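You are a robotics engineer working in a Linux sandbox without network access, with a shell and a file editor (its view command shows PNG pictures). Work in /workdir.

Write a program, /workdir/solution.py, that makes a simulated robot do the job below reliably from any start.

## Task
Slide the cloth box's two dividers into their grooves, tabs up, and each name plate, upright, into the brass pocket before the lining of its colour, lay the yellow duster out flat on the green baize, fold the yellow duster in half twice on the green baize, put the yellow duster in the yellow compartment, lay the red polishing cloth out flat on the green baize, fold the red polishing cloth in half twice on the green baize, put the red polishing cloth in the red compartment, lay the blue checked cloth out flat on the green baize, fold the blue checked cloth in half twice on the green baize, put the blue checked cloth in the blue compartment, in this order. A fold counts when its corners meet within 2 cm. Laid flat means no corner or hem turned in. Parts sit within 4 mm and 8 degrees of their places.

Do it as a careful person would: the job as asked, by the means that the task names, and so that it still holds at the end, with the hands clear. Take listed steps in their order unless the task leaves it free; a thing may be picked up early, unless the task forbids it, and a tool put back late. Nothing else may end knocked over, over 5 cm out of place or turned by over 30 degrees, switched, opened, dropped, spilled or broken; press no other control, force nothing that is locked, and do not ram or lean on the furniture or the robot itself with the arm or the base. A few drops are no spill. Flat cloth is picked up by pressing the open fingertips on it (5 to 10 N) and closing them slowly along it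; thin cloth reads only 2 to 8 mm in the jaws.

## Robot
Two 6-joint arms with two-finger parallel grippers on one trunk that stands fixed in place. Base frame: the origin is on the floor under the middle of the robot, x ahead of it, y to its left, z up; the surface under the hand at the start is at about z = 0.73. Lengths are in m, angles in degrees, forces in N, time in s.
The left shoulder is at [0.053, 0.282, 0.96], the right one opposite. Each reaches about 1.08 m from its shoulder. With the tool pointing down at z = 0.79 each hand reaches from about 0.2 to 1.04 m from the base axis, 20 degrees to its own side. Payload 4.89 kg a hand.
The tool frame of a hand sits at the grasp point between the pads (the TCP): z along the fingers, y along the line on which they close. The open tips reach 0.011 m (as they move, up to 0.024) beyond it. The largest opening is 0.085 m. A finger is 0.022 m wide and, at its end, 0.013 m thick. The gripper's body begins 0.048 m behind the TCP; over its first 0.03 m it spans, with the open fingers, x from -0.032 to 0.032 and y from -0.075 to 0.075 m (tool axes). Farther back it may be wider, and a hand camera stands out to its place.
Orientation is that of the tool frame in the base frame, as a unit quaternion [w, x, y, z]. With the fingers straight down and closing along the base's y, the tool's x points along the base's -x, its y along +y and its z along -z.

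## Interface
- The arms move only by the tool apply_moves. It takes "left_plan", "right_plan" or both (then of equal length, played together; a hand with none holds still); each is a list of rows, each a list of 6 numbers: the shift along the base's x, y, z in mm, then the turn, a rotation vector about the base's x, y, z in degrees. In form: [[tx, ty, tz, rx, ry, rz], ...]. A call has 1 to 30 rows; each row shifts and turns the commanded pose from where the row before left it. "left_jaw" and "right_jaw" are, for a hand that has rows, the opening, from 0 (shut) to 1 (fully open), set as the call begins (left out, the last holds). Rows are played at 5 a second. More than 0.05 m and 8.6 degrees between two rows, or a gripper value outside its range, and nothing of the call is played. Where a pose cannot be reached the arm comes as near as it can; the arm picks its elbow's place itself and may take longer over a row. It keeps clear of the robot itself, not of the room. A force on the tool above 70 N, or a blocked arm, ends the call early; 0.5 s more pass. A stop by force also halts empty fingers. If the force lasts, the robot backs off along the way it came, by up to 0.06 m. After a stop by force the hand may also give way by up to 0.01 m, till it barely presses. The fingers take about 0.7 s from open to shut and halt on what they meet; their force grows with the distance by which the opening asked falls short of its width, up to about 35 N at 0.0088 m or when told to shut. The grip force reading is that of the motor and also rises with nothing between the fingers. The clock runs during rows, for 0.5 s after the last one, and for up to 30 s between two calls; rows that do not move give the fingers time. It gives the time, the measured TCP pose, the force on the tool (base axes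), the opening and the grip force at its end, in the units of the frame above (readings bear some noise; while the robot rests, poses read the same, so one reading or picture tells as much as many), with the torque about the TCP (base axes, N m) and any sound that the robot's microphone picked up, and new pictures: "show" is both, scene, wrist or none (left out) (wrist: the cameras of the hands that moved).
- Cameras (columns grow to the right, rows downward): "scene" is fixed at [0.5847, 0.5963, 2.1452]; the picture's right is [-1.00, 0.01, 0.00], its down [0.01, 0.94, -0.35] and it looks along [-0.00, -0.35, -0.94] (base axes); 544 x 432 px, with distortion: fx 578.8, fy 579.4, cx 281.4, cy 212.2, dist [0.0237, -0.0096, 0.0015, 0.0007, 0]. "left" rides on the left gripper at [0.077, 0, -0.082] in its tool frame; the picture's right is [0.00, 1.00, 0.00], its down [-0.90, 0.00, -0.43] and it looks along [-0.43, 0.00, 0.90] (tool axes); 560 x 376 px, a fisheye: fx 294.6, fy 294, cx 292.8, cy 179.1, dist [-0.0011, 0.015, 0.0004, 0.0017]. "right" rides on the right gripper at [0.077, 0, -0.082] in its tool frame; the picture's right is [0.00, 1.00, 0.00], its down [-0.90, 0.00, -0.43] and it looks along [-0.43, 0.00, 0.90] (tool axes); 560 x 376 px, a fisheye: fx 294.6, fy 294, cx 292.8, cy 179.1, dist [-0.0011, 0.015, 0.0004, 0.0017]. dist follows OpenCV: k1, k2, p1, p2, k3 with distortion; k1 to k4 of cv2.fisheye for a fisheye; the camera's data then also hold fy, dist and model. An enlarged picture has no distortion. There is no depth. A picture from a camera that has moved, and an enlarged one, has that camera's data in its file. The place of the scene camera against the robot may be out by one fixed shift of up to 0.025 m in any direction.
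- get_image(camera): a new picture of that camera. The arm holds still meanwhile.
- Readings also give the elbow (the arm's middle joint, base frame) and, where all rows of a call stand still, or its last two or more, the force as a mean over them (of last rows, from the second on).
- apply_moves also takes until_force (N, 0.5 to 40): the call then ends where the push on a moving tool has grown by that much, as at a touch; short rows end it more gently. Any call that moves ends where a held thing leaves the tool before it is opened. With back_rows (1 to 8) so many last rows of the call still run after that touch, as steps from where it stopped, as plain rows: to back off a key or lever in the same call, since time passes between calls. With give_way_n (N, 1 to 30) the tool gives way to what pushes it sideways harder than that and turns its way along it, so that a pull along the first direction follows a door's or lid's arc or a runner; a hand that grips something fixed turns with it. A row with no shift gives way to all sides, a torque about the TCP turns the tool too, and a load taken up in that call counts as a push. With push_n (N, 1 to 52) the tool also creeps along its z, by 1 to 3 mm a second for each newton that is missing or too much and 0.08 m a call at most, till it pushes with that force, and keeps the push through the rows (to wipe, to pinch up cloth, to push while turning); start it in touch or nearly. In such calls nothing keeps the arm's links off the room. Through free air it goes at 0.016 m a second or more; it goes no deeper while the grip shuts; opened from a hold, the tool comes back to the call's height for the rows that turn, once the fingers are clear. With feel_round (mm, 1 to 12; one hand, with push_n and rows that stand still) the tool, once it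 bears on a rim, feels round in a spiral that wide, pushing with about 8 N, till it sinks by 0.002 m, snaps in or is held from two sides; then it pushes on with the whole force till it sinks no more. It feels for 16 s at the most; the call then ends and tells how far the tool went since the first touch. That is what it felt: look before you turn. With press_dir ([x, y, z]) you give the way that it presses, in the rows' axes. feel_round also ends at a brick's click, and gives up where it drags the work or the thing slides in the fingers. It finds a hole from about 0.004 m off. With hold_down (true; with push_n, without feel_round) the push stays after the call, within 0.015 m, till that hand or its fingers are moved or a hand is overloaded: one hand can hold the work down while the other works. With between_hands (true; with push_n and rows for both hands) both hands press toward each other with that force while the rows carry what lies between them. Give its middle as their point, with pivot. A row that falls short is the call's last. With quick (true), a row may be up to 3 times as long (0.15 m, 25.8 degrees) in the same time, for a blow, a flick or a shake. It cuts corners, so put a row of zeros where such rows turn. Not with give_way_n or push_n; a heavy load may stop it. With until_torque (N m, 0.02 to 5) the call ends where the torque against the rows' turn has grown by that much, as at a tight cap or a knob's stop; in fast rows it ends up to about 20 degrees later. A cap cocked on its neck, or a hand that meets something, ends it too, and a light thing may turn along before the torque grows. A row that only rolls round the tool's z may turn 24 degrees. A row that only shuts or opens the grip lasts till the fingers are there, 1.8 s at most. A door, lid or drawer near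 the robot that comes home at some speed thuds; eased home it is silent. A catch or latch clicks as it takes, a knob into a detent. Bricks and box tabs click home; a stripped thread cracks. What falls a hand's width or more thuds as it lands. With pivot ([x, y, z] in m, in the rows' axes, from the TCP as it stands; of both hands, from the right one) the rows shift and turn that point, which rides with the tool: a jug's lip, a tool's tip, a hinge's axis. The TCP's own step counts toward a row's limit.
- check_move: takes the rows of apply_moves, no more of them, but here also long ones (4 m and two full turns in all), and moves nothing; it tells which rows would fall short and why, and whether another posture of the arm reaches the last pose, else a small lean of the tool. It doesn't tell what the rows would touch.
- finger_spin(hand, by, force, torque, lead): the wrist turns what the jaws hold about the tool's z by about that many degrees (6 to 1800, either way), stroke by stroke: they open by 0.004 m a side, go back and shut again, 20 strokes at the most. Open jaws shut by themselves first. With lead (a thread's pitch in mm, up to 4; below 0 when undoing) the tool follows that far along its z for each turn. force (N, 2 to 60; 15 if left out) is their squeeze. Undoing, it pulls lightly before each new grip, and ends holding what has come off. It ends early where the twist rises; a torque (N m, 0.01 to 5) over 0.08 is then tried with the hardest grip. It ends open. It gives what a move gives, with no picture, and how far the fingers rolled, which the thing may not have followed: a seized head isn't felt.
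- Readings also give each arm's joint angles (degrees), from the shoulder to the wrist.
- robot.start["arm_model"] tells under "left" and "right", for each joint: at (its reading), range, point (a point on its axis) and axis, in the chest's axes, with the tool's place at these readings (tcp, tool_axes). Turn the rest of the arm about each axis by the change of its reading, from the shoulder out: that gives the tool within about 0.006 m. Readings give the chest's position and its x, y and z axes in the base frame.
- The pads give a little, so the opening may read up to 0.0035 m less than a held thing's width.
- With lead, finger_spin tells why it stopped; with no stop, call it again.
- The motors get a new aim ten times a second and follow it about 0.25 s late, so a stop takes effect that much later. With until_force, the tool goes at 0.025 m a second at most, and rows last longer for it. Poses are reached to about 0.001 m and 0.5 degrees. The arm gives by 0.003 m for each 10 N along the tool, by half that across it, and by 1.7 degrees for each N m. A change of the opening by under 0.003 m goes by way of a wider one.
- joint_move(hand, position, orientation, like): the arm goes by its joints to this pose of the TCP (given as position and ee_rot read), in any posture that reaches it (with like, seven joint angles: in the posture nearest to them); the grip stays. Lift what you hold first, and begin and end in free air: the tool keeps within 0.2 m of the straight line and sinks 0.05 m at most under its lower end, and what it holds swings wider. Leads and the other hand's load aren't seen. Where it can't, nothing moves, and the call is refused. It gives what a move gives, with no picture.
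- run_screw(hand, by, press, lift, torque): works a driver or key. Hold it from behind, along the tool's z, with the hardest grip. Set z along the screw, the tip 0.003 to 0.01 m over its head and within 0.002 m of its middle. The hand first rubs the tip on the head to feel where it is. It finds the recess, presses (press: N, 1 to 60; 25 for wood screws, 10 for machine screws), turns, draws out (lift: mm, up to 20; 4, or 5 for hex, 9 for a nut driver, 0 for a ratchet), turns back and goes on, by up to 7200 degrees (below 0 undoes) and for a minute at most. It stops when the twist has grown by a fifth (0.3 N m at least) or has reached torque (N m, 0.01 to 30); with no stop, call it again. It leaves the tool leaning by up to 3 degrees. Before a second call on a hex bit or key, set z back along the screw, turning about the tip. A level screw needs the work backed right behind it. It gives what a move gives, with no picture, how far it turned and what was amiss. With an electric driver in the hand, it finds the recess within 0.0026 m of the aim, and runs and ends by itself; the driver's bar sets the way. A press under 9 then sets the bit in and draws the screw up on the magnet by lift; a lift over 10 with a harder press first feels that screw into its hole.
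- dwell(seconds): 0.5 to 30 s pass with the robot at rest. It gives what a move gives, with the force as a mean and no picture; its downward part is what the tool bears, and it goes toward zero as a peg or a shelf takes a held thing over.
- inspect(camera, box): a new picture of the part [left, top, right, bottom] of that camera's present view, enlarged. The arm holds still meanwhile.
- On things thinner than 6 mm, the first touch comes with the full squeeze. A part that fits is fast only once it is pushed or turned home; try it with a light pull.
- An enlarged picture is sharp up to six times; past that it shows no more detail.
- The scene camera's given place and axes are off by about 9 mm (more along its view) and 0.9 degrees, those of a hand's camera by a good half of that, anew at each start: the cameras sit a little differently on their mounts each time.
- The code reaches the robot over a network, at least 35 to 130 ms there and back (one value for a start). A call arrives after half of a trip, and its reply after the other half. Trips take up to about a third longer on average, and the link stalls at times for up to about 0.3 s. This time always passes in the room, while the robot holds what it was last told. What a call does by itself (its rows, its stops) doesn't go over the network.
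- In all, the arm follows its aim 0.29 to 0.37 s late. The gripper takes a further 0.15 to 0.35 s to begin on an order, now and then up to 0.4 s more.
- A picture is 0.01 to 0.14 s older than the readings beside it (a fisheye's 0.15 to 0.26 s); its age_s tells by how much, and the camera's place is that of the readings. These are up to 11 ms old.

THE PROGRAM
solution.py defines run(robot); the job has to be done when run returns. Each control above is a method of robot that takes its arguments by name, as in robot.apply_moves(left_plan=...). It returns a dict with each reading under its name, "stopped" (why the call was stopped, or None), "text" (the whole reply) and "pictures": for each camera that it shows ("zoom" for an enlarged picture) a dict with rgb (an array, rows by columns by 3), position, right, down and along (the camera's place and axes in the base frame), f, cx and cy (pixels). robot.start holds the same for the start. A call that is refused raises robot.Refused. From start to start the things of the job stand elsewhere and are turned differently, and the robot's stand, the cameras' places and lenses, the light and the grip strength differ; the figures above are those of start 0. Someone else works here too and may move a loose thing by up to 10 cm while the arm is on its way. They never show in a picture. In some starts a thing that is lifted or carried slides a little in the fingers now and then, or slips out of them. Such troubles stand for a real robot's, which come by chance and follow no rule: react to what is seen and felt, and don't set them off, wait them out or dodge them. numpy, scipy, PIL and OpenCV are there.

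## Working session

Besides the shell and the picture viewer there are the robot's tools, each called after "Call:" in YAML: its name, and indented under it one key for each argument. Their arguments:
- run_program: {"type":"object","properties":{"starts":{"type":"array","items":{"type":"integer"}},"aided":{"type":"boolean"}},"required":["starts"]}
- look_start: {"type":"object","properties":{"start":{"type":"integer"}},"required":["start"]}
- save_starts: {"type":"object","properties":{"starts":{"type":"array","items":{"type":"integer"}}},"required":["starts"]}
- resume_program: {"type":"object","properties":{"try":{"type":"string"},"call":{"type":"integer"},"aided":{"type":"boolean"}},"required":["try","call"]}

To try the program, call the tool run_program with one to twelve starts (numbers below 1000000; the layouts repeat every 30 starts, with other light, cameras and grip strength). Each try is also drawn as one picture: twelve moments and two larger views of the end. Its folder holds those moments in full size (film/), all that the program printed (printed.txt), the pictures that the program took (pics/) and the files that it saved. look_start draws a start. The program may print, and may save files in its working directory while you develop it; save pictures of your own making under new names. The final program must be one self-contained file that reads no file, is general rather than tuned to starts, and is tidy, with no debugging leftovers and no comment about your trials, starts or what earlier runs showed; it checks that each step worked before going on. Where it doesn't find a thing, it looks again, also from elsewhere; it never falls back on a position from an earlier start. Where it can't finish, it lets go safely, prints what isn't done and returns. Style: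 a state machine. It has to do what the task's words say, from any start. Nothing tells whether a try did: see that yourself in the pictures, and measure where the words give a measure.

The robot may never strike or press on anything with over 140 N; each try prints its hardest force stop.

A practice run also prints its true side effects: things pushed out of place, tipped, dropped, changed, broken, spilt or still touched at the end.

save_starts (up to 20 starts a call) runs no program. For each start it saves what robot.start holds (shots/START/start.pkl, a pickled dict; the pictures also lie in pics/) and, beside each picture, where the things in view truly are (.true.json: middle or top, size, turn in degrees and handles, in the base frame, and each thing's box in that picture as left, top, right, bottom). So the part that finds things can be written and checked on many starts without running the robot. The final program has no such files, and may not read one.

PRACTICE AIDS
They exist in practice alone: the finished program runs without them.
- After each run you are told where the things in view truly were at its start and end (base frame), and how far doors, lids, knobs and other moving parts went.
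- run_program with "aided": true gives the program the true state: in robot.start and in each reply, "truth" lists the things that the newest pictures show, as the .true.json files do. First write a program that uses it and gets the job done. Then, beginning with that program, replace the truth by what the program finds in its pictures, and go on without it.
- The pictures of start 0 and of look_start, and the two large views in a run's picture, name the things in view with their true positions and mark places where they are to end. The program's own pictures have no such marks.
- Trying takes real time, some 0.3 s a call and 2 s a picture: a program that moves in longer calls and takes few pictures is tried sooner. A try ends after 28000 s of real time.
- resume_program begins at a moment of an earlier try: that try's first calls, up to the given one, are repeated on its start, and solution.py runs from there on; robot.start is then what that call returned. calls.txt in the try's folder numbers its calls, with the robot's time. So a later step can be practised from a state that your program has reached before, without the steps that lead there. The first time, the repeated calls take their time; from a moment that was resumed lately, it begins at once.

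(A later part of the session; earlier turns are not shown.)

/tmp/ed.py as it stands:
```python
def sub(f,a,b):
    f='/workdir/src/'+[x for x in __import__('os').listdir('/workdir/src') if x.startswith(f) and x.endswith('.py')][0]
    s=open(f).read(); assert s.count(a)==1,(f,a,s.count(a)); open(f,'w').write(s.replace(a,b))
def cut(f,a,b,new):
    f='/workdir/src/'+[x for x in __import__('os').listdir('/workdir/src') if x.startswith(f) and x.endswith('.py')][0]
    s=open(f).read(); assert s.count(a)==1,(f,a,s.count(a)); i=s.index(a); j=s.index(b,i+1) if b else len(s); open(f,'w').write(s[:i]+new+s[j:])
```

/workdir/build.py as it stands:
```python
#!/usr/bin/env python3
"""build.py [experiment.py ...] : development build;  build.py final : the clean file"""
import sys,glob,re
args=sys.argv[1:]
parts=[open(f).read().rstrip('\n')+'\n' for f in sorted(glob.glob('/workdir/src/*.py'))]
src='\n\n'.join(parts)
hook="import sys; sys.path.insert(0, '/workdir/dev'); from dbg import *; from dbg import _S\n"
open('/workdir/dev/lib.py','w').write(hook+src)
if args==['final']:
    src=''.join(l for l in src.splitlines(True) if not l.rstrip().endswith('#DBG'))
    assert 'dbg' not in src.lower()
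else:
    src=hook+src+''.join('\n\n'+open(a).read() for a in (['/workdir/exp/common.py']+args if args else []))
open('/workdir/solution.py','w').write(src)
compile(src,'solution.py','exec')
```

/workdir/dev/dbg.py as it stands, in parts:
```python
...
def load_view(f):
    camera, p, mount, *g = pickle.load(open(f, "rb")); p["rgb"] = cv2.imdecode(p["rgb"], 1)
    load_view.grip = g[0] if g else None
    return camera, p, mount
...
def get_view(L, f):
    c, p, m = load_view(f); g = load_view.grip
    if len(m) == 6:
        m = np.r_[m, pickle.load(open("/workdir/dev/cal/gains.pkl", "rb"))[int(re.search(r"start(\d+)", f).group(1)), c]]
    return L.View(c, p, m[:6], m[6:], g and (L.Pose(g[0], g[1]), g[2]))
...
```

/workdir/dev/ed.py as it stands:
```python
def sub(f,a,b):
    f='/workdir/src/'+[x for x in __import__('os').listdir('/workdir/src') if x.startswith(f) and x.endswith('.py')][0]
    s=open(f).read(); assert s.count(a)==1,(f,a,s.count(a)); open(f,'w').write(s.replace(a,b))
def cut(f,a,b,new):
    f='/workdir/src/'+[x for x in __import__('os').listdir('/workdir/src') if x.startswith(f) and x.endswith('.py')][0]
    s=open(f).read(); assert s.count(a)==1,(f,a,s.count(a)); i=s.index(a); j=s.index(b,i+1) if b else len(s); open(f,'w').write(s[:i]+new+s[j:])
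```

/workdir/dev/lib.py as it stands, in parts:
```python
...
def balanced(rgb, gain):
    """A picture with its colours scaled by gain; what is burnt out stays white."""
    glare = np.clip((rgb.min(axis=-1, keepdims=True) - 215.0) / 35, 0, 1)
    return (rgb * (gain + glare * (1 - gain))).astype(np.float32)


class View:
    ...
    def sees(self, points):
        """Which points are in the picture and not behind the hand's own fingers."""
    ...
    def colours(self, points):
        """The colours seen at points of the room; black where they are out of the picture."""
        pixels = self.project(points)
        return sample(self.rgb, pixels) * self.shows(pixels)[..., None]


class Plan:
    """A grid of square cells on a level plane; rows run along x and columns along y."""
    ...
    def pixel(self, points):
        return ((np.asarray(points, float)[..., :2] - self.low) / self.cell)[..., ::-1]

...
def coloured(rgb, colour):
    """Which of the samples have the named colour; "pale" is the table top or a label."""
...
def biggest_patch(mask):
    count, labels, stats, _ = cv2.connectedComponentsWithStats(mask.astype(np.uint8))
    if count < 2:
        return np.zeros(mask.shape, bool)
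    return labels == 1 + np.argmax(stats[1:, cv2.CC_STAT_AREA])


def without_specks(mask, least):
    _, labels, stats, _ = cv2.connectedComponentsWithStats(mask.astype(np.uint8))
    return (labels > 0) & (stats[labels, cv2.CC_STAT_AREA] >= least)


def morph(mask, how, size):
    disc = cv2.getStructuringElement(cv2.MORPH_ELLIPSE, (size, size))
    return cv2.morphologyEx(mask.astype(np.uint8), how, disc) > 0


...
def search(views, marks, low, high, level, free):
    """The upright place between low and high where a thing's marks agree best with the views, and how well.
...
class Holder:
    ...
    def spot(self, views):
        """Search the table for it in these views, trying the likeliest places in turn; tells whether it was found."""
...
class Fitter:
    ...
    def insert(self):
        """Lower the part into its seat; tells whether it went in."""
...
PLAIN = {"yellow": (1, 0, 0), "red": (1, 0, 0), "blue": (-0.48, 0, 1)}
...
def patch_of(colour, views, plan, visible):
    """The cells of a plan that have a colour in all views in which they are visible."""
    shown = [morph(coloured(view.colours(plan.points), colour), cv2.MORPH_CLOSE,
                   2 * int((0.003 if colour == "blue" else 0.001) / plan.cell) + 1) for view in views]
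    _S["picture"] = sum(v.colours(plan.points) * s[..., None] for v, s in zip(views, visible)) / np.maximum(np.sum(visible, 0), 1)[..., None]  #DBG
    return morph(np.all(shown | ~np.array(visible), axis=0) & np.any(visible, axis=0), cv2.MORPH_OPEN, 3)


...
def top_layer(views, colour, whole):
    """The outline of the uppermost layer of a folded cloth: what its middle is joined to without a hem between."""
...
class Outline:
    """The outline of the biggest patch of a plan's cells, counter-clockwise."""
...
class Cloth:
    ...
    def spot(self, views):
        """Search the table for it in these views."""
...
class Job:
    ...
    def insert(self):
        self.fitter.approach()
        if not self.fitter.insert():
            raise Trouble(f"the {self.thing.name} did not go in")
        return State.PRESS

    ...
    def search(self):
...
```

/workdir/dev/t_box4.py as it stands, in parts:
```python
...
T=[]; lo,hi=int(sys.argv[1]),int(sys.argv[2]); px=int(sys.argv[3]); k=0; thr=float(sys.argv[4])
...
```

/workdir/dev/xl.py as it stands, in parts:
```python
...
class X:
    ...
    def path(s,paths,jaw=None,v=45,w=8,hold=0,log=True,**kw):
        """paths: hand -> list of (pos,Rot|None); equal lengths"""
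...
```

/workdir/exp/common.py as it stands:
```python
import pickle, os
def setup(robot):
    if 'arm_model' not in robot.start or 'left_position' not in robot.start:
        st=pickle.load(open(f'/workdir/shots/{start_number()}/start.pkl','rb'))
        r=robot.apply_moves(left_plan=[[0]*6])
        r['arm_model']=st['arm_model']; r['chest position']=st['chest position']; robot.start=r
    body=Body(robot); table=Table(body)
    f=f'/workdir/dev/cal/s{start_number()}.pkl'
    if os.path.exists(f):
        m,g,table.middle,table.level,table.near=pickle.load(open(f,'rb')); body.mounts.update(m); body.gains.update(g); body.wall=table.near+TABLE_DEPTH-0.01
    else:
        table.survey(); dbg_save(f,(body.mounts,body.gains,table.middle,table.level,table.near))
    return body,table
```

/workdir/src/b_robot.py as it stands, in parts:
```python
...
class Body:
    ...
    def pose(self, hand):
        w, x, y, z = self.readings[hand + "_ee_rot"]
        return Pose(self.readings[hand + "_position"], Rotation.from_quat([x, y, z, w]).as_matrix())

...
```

View /workdir/v/a.png

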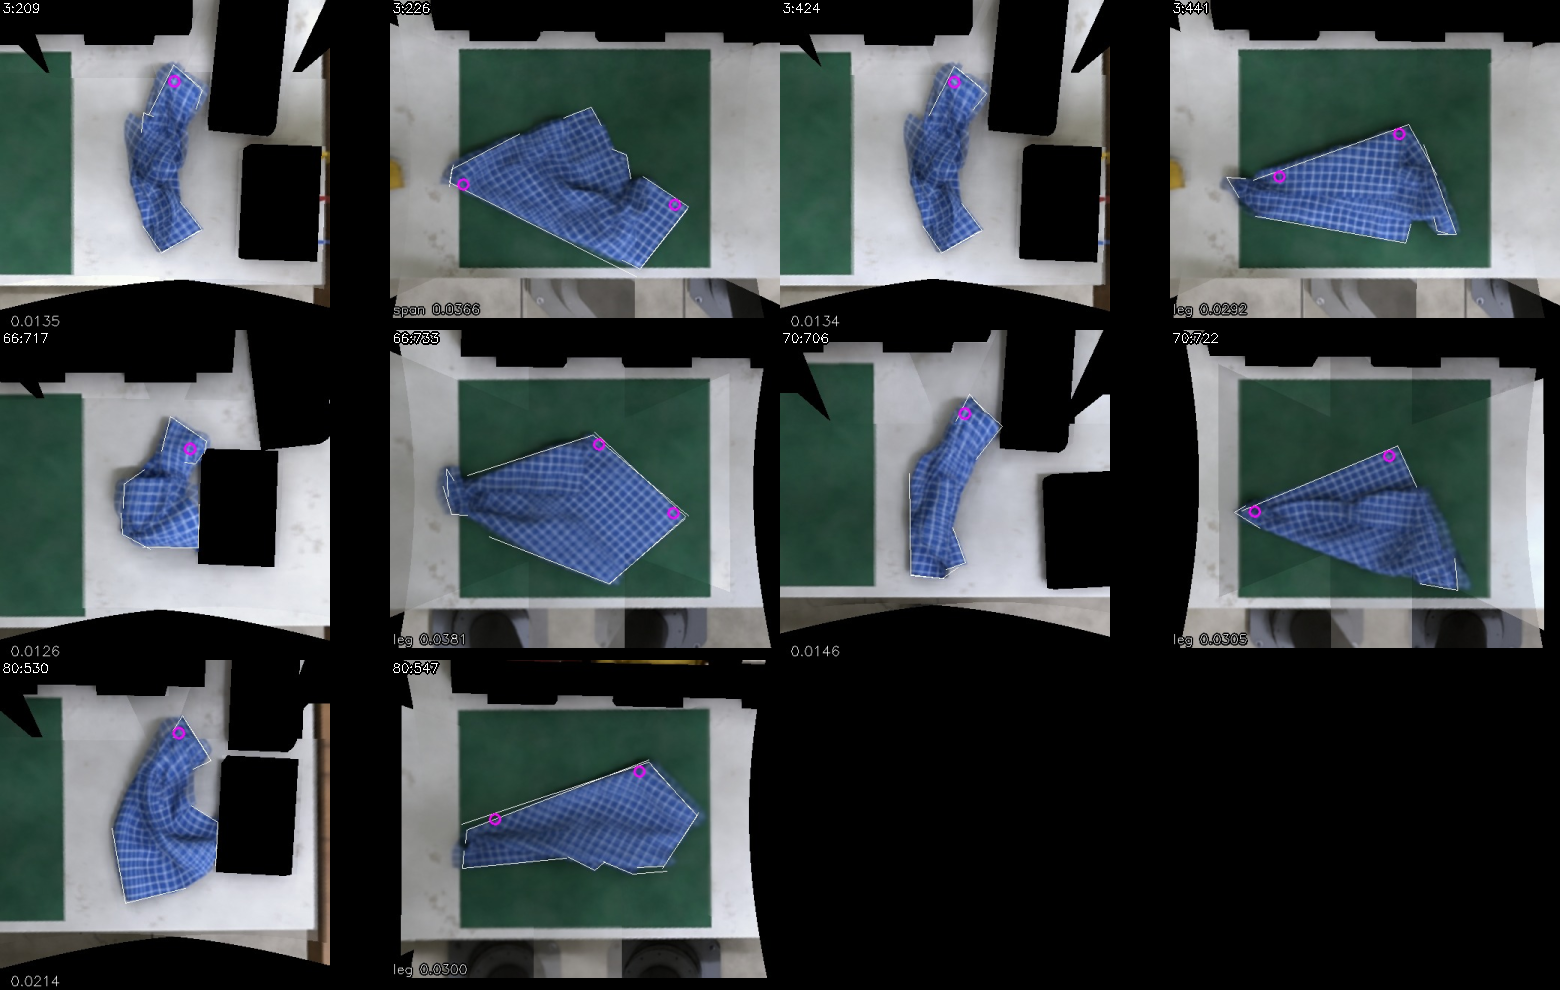

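```bash
cd /workdir; cat dev/t_box4.py; sed -n 40,80p dev/dbg.py; grep -n "GAP1\|GAP3" runs/036_start106/log.txt | cut -c1-150 | tail -12; grep -n "def balanced" -A14 src/a_geometry.py; grep -n "class View" -A48 src/a_geometry.py
```

```text
from t_ratio import *
import types
T=[]; lo,hi=int(sys.argv[1]),int(sys.argv[2]); px=int(sys.argv[3]); k=0; thr=float(sys.argv[4])
for d,colour,place,e,n,c in cases(sorted(g for r in sys.argv[5:] for g in glob.glob(f'../runs/{r}_start*'))):
    f=L.Folder.__new__(L.Folder); f.cloth=types.SimpleNamespace(colour=colour,box=types.SimpleNamespace(compartment=lambda c:place))
    f.empty=get_view(L,e); v=get_view(L,n); f.view_into_box=lambda:v; f.open_corner=np.array([-1,-1.])
    for l in open(d+'/log.txt'):
        m=re.match(r'\[c(\d+) .*carry.*\[(.*)\]$',l.strip())
        if m and int(m.group(1))<c: f.open_corner=np.array(m.group(2).split(),float)
    try: g=f.stowed_gap()
    except Exception as x: print(d,c,repr(x)); continue
    if (g*1000>thr)!=(thr>0) and thr>0 or thr<0 and g*1000>-thr: continue
    k+=1
    if not lo<=k<hi: continue
    plan=L.Plan(place.p[:2]-0.095,place.p[:2]+0.095,place.p[2]+0.004,0.19/px)
    im=v.colours(plan.points); im=255*(im/np.percentile(im.max(-1),98)).clip(0,1)**0.65
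    im=np.ascontiguousarray(np.uint8(im)[...,::-1]); P=lambda p:tuple(int(x) for x in plan.pixel(p))
    for p in f.whole.points[::6]: cv2.circle(im,P(p),0,(255,255,255),-1)
    for i,u in enumerate(L._S['corners']): cv2.circle(im,P(u),5,(255,0,255) if i==0 else (255,255,0),1)
    t=np.ascontiguousarray(im[::-1,::-1]); cv2.putText(t,d.split('start')[1]+f':{c} {g*1000:.0f}',(2,12),0,0.45,(255,255,255),1); T.append(t)
n=2000//px
while len(T)%n: T.append(0*T[0])
cv2.imwrite('../v/a.png',np.vstack([np.hstack(T[i:i+n]) for i in range(0,len(T),n)])); print(k)

def get_view(L, f):
    c, p, m = load_view(f); g = load_view.grip
    if len(m) == 6:
        m = np.r_[m, pickle.load(open("/workdir/dev/cal/gains.pkl", "rb"))[int(re.search(r"start(\d+)", f).group(1)), c]]
    return L.View(c, p, m[:6], m[6:], g and (L.Pose(g[0], g[1]), g[2]))
def dbg_outline(name, outline, marks=(), text=""):
    im = np.ascontiguousarray(outline.picture).astype(np.uint8); P = outline.plan
    px = lambda p: tuple(int(round(v)) for v in P.pixel(p))
    for c in getattr(outline, "corners", []):
        for u, L in c.legs: cv2.line(im, px(c.tip), px(c.tip + u * L), (255, 255, 255), 1)
    for m in marks: cv2.circle(im, px(m), 7, (255, 0, 255), 2)
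    im = np.ascontiguousarray(im[::-1, ::-1])
    cv2.putText(im, f"{text} {outline.area:.4f}", (4, im.shape[0] - 6), 0, 0.6, (0, 0, 0), 3)
    cv2.putText(im, f"{text} {outline.area:.4f}", (4, im.shape[0] - 6), 0, 0.6, (255, 255, 255), 1)
    dbg_image(name, im)
def dbg_goal(body, paths):
    _S["goal"] = {h: p[-1].p for h, p in paths.items()}
def spy(name, hand="left"):
    if _S.get("spy"): _S["spy"](name, hand)
def dbg_fit(views, edges, place, finds):
    _S["fit"] = (views, edges, place, finds)
def fit_picture(k=0, scale=1):
    views, edges, place, finds = _S["fit"]; v = views[k]
    im = cv2.resize(v.rgb.astype(np.uint8), None, fx=scale, fy=scale, interpolation=cv2.INTER_CUBIC); P = lambda p: np.round(((p + 0.5) * scale - 0.5) * 16).astype(np.int32)
    for i in set(finds[k][:, 0].astype(int)) | {i for i, e in enumerate(edges) if e.hull is None}:
        cv2.polylines(im, [P(v.project(place(np.linspace(edges[i].a, edges[i].b, 10))))], False, (0, 255, 255), 1, cv2.LINE_AA, 4)
    for r in finds[k]: cv2.circle(im, tuple(int(x) for x in P(r[2:4])), 16, (255, 0, 255), -1, cv2.LINE_AA, 4)
    return im
def dbg_shot(name, k=0):
    im = fit_picture(k); s = 560 / im.shape[1]
    dbg_image(name, cv2.resize(im, None, fx=s, fy=s, interpolation=cv2.INTER_AREA))
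def note_truth(reply):
    for t in reply.get("truth") or []:
        _S.setdefault("T", {}).setdefault(t["name"], [])
    for name in {t["name"] for t in reply.get("truth") or []}:
        _S["T"][name] = [t for t in reply["truth"] if t["name"] == name]
def off_truth(name, place):
    T = _S.get("T", {}); p = place.p
    if "divider" in name: name = "divider"
    if name == "cloth box":
466:[c324 t513 r886] GAP3 0.0565 [-0.0026  0.0046] [0.1364 0.1489] 0.013693440000000001
835:[c578 t969 r1903] GAP1 0.0198 [-0.0113 -0.0039 -0.0177  0.0088] [0.0018 0.0079] 0.1397 0.2761
848:[c588 t980 r1924] GAP1 0.0138 [-0.0064  0.0014  0.0137 -0.0019] [0.0035 0.0013] 0.1385 0.2755
947:[c661 t1088 r2160] GAP3 0.0101 [-0.0016  0.0047] [0.139  0.1459] 0.015190720000000008
1045:[c730 t1199 r2366] GAP1 0.0246 [-0.0104  0.0053 -0.0226  0.0004] [0.0019 0.0058] 0.137 0.2773
1058:[c740 t1209 r2391] GAP1 0.0092 [-0.0061  0.0025  0.004   0.0012] [0.0024 0.0036] 0.135 0.2766
1292:[c902 t1483 r2906] GAP1 0.013 [ 0.0003  0.0042 -0.0079  0.0011] [0.005  0.0035] 0.1349 0.2755
1305:[c912 t1494 r2927] GAP1 0.012 [-0.0013  0.0065  0.0017  0.0054] [0.0022 0.0069] 0.1351 0.2759
1379:[c965 t1578 r3107] GAP3 0.0081 [-0.0022  0.001 ] [0.1447 0.1481] 0.01834336000000017
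1601:[c1125 t1838 r3629] GAP1 0.0295 [-0.0015  0.0001 -0.0053  0.0204] [0.0053 0.0026] 0.136 0.279
1614:[c1135 t1848 r3659] GAP1 0.1028 [-0.0237 -0.024  -0.0665  0.07  ] [0.017  0.0054] 0.135 0.277
2203:[c1558 t2522 r5065] GAP1 0.0909 [-0.0278 -0.0402 -0.0872  0.0171] [0.0198 0.0113] 0.1416 0.2791
140:def balanced(rgb, gain):
141-    """A picture with its colours scaled by gain; what is burnt out stays white."""
142-    glare = np.clip((rgb.min(axis=-1, keepdims=True) - 215.0) / 35, 0, 1)
143-    return (rgb * (gain + glare * (1 - gain))).astype(np.float32)
144-
145-
146-class View:
147-    """A picture with its camera.
148-
149-    mount corrects the camera's given place and gain its colours; grip is the pose and the
150-    opening of the hand that carries it.
151-    """
152-
153-    def __init__(self, camera, picture, mount=np.zeros(6), gain=1.0, grip=None):
154-        self.camera, self.grip = camera, grip
146:class View:
147-    """A picture with its camera.
148-
149-    mount corrects the camera's given place and gain its colours; grip is the pose and the
150-    opening of the hand that carries it.
151-    """
152-
153-    def __init__(self, camera, picture, mount=np.zeros(6), gain=1.0, grip=None):
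154-        self.camera, self.grip = camera, grip
155-        self.rgb = balanced(picture["rgb"], gain)
156-        self.size = np.array(self.rgb.shape[1::-1])
157-        axes = np.column_stack([picture["right"], picture["down"], picture["along"]])
158-        self.given = Pose(picture["position"], Rotation.from_matrix(axes).as_matrix())
159-        self.focal = np.array([picture["f"], picture.get("fy", picture["f"])])
160-        self.centre = np.array([picture["cx"], picture["cy"]]) - 0.5
161-        self.model = picture.get("model")
162-        self.dist = picture.get("dist")
163-        self.pose = self.given.nudged(mount)
164-        self.grain = max(1.0, self.focal[0] / 600)
165-
166-    def project(self, points, pose=None):
167-        c = (pose or self.pose).inverse()(points)
168-        if self.model == "fisheye":
169-            r = np.maximum(np.hypot(c[..., 0], c[..., 1]), 1e-9)
170-            angle = np.arctan2(r, c[..., 2])
171-            xy = c[..., :2] * (self._bent(np.minimum(angle, 1.5)) / r)[..., None]
172-        else:
173-            xy = c[..., :2] / np.maximum(c[..., 2:], 1e-3)
174-            if self.model:
175-                xy = self._distorted(np.clip(xy, -1.5, 1.5))
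176-        return xy * self.focal + self.centre
177-
178-    def _bent(self, angle):
179-        return angle * (1 + sum(k * angle ** (2 * n + 2) for n, k in enumerate(self.dist)))
180-
181-    def _distorted(self, xy):
182-        k1, k2, p1, p2, k3 = self.dist
183-        x, y = xy[..., 0], xy[..., 1]
184-        s = x * x + y * y
185-        g = 1 + s * (k1 + s * (k2 + s * k3))
186-        return np.stack([x * g + 2 * p1 * x * y + p2 * (s + 2 * x * x),
187-                         y * g + p1 * (s + 2 * y * y) + 2 * p2 * x * y], -1)
188-
189-    def rays(self, pixels):
190-        seen = (np.asarray(pixels, float) - self.centre) / self.focal
191-        if self.model == "fisheye":
192-            r = np.maximum(np.linalg.norm(seen, axis=-1, keepdims=True), 1e-9)
193-            angle = r.copy()
194-            for _ in range(6):
```

```bash
cd /workdir; python3 build.py >/dev/null; cat > dev/t_glare.py <<'E'
import sys,re,glob,cv2,numpy as np
sys.path.insert(0,'/workdir/dev'); import lib as L; from dbg import get_view,load_view
L._S['off']=True; T=[]
for st,ns in ((106,(1134,1135,1557,1558)),(101,()),(99,())):
    d=f'/workdir/runs/036_start{st}'
    if not ns:
        ls=open(d+'/log.txt').read().split('STATE NEXT blue')[1]; c=int(re.search(r'\[c(\d+).*GAP1',ls).group(1)); ns=(c,)
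    for n in ns:
        v=get_view(L,f'{d}/views/{n:04d}.pkl'); raw=load_view(f'{d}/views/{n:04d}.pkl')[1]['rgb']; m=L.morph(L.coloured(v.rgb,'blue'),cv2.MORPH_CLOSE,15); m=L.morph(L.biggest_patch(m),cv2.MORPH_ERODE,21)
        hp=(v.rgb-cv2.GaussianBlur(v.rgb,(0,0),12))[m]; k=hp.T@hp[:,0]/(hp[:,0]@hp[:,0])
        print(st,n,raw.shape,'sat',(raw[m]>=250).mean(0).round(2),'mean',v.rgb[m].mean(0).round(),'p99',np.percentile(v.rgb[m],99,axis=0).round(),'k',k.round(2))
        if n in(1134,1135,1558) or st==99:
            row=[v.rgb]+[np.repeat((lambda g:g/np.median(g[m])*150)(v.rgb@np.float32(w))[...,None],3,-1) for w in((-0.48,0,1),(-k[1],1,0))]
            T.append(np.hstack([cv2.resize(np.uint8(r.clip(0,255))[...,::-1],(600,340),interpolation=cv2.INTER_AREA) for r in row]))
cv2.imwrite('/workdir/v/a.png',np.vstack(T))
E
python3 dev/t_glare.py
```

```text
106 1134 (560, 560, 3) sat [0.   0.02 0.19] mean [123. 162. 243.] p99 [235. 253. 280.] k [1.   0.82 0.37]
106 1135 (560, 560, 3) sat [0.02 0.07 0.39] mean [132. 174. 258.] p99 [251. 255. 281.] k [1.   0.8  0.21]
106 1557 (560, 560, 3) sat [0.   0.03 0.25] mean [126. 166. 247.] p99 [240. 253. 280.] k [1.   0.83 0.39]
106 1558 (560, 560, 3) sat [0.01 0.04 0.28] mean [124. 164. 249.] p99 [250. 255. 281.] k [1.   0.83 0.36]/workdir/dev/t_glare.py:10: RuntimeWarning: invalid value encountered in divide
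  hp=(v.rgb-cv2.GaussianBlur(v.rgb,(0,0),12))[m]; k=hp.T@hp[:,0]/(hp[:,0]@hp[:,0])
/workdir/dev/t_glare.py:11: RuntimeWarning: Mean of empty slice.
  print(st,n,raw.shape,'sat',(raw[m]>=250).mean(0).round(2),'mean',v.rgb[m].mean(0).round(),'p99',np.percentile(v.rgb[m],99,axis=0).round(),'k',k.round(2))
numpy/_core/_methods.py:136: RuntimeWarning: invalid value encountered in divide
  ret = um.true_divide(
Traceback (most recent call last):
  File "/workdir/dev/t_glare.py", line 11, in <module>
    print(st,n,raw.shape,'sat',(raw[m]>=250).mean(0).round(2),'mean',v.rgb[m].mean(0).round(),'p99',np.percentile(v.rgb[m],99,axis=0).round(),'k',k.round(2))
                                                                                                    ~~~~~~~~~~~~~^^^^^^^^^^^^^^^^^^^^
IndexError: index -1 is out of bounds for axis 0 with size 0
```

View /workdir/v/a.png

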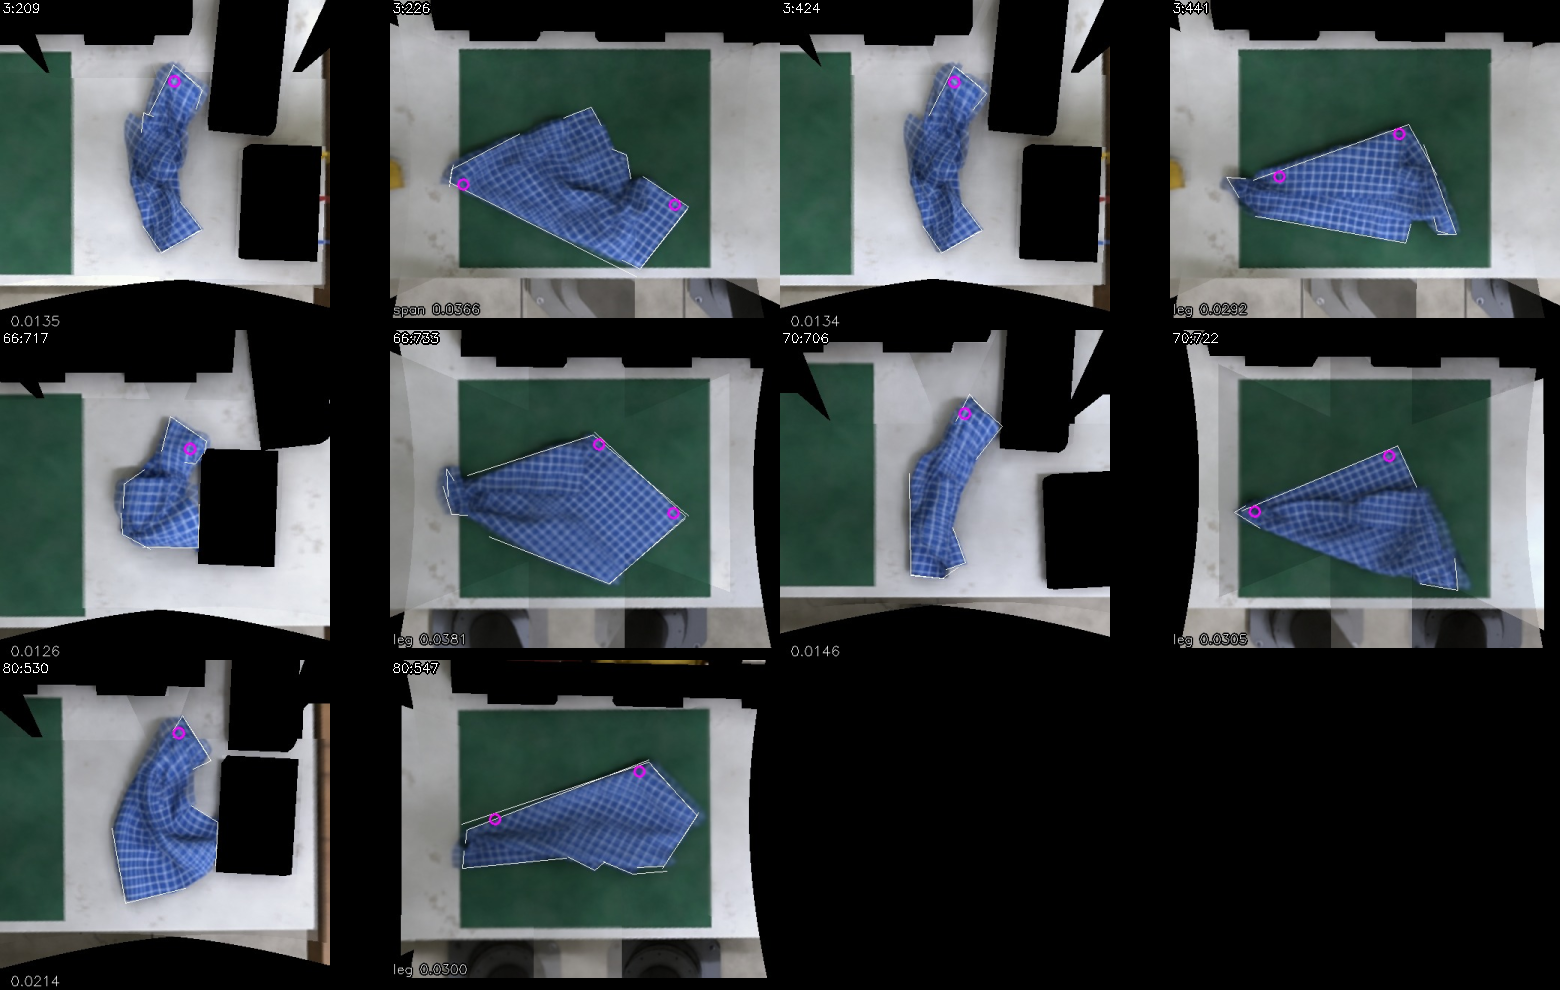

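```bash
cd /workdir; cp -r src /tmp/src_037pre; cat > /tmp/p1.py <<'E'
import sys; sys.path.insert(0,'/workdir/dev')
from ed import sub
sub('a_','''        self.rgb = balanced(picture["rgb"], gain)
''','''        self.rgb, self.ceiling = balanced(picture["rgb"], gain), 245 * gain
''')
sub('e_','''    light = np.log(np.maximum(view.colours(plan.points) @ np.float32(PLAIN[colour]), 0) + 5)
''','''    colours = view.colours(plan.points)
    light = np.log(np.maximum(colours @ np.float32(PLAIN[colour]), 0) + 5)
''')
sub('e_','''    noise = np.median(lasting[coloured(view.colours(plan.points), colour)])
    return without_specks((np.minimum(lasting, depth) > 0.035 + noise) & view.sees(plan.points), 16)''',
'''    telling = view.sees(plan.points) & np.all(colours < view.ceiling, axis=-1)
    noise = np.median(lasting[coloured(colours, colour)])
    return without_specks((np.minimum(lasting, depth) > 0.035 + noise) & telling, 16)''')
E
python3 /tmp/p1.py; python3 build.py >/dev/null; cat > dev/t_glare.py <<'E'
import sys,re,glob,cv2,numpy as np
sys.path.insert(0,'/workdir/dev'); import lib as L; from dbg import get_view,load_view
L._S['off']=True; T=[]
for st,n,col in ((106,1135,'blue'),(106,1558,'blue'),(106,1125,'blue')):
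    d=f'/workdir/runs/036_start{st}'; V=[get_view(L,f'{d}/views/{k:04d}.pkl') for k in range(n-3,n+1)]
    mid=(V[2].spot([280,280],0.734)+V[3].spot([280,280],0.734))[:2]/2 if hasattr(V[2],'spot') else (lambda v:(v.pose.p+v.pose.r[:,2]*(0.734-v.pose.p[2])/v.pose.r[2,2])[:2])(V[2])
    plan=L.Plan(mid-0.2,mid+0.2,0.734,0.001); whole=L.Outline(L.patch_of(col,V[:2],plan,[v.sees(plan.points) for v in V[:2]]),plan)
    top=L.top_layer(V[2:],col,whole); im=np.ascontiguousarray(np.uint8(top.picture.clip(0,255))[...,::-1])
    for p in top.points[::4]: cv2.circle(im,tuple(int(x) for x in top.plan.pixel(p)),1,(255,0,255),-1)
    print(n,whole.area,top.area); T.append(cv2.resize(im,(640,360)))
cv2.imwrite('/workdir/v/a.png',np.hstack(T))
E
python3 dev/t_glare.py; cp v/a.png v/b.png; cd dev; python3 t_box4.py 1 29 280 19 036 | tail -3
```

```text
1135 0.03566800000000002 0.035336
1558 0.037450500000000005 0.03518527999999997
1125 0.03565749999999996 0.035172479999999985
26
```

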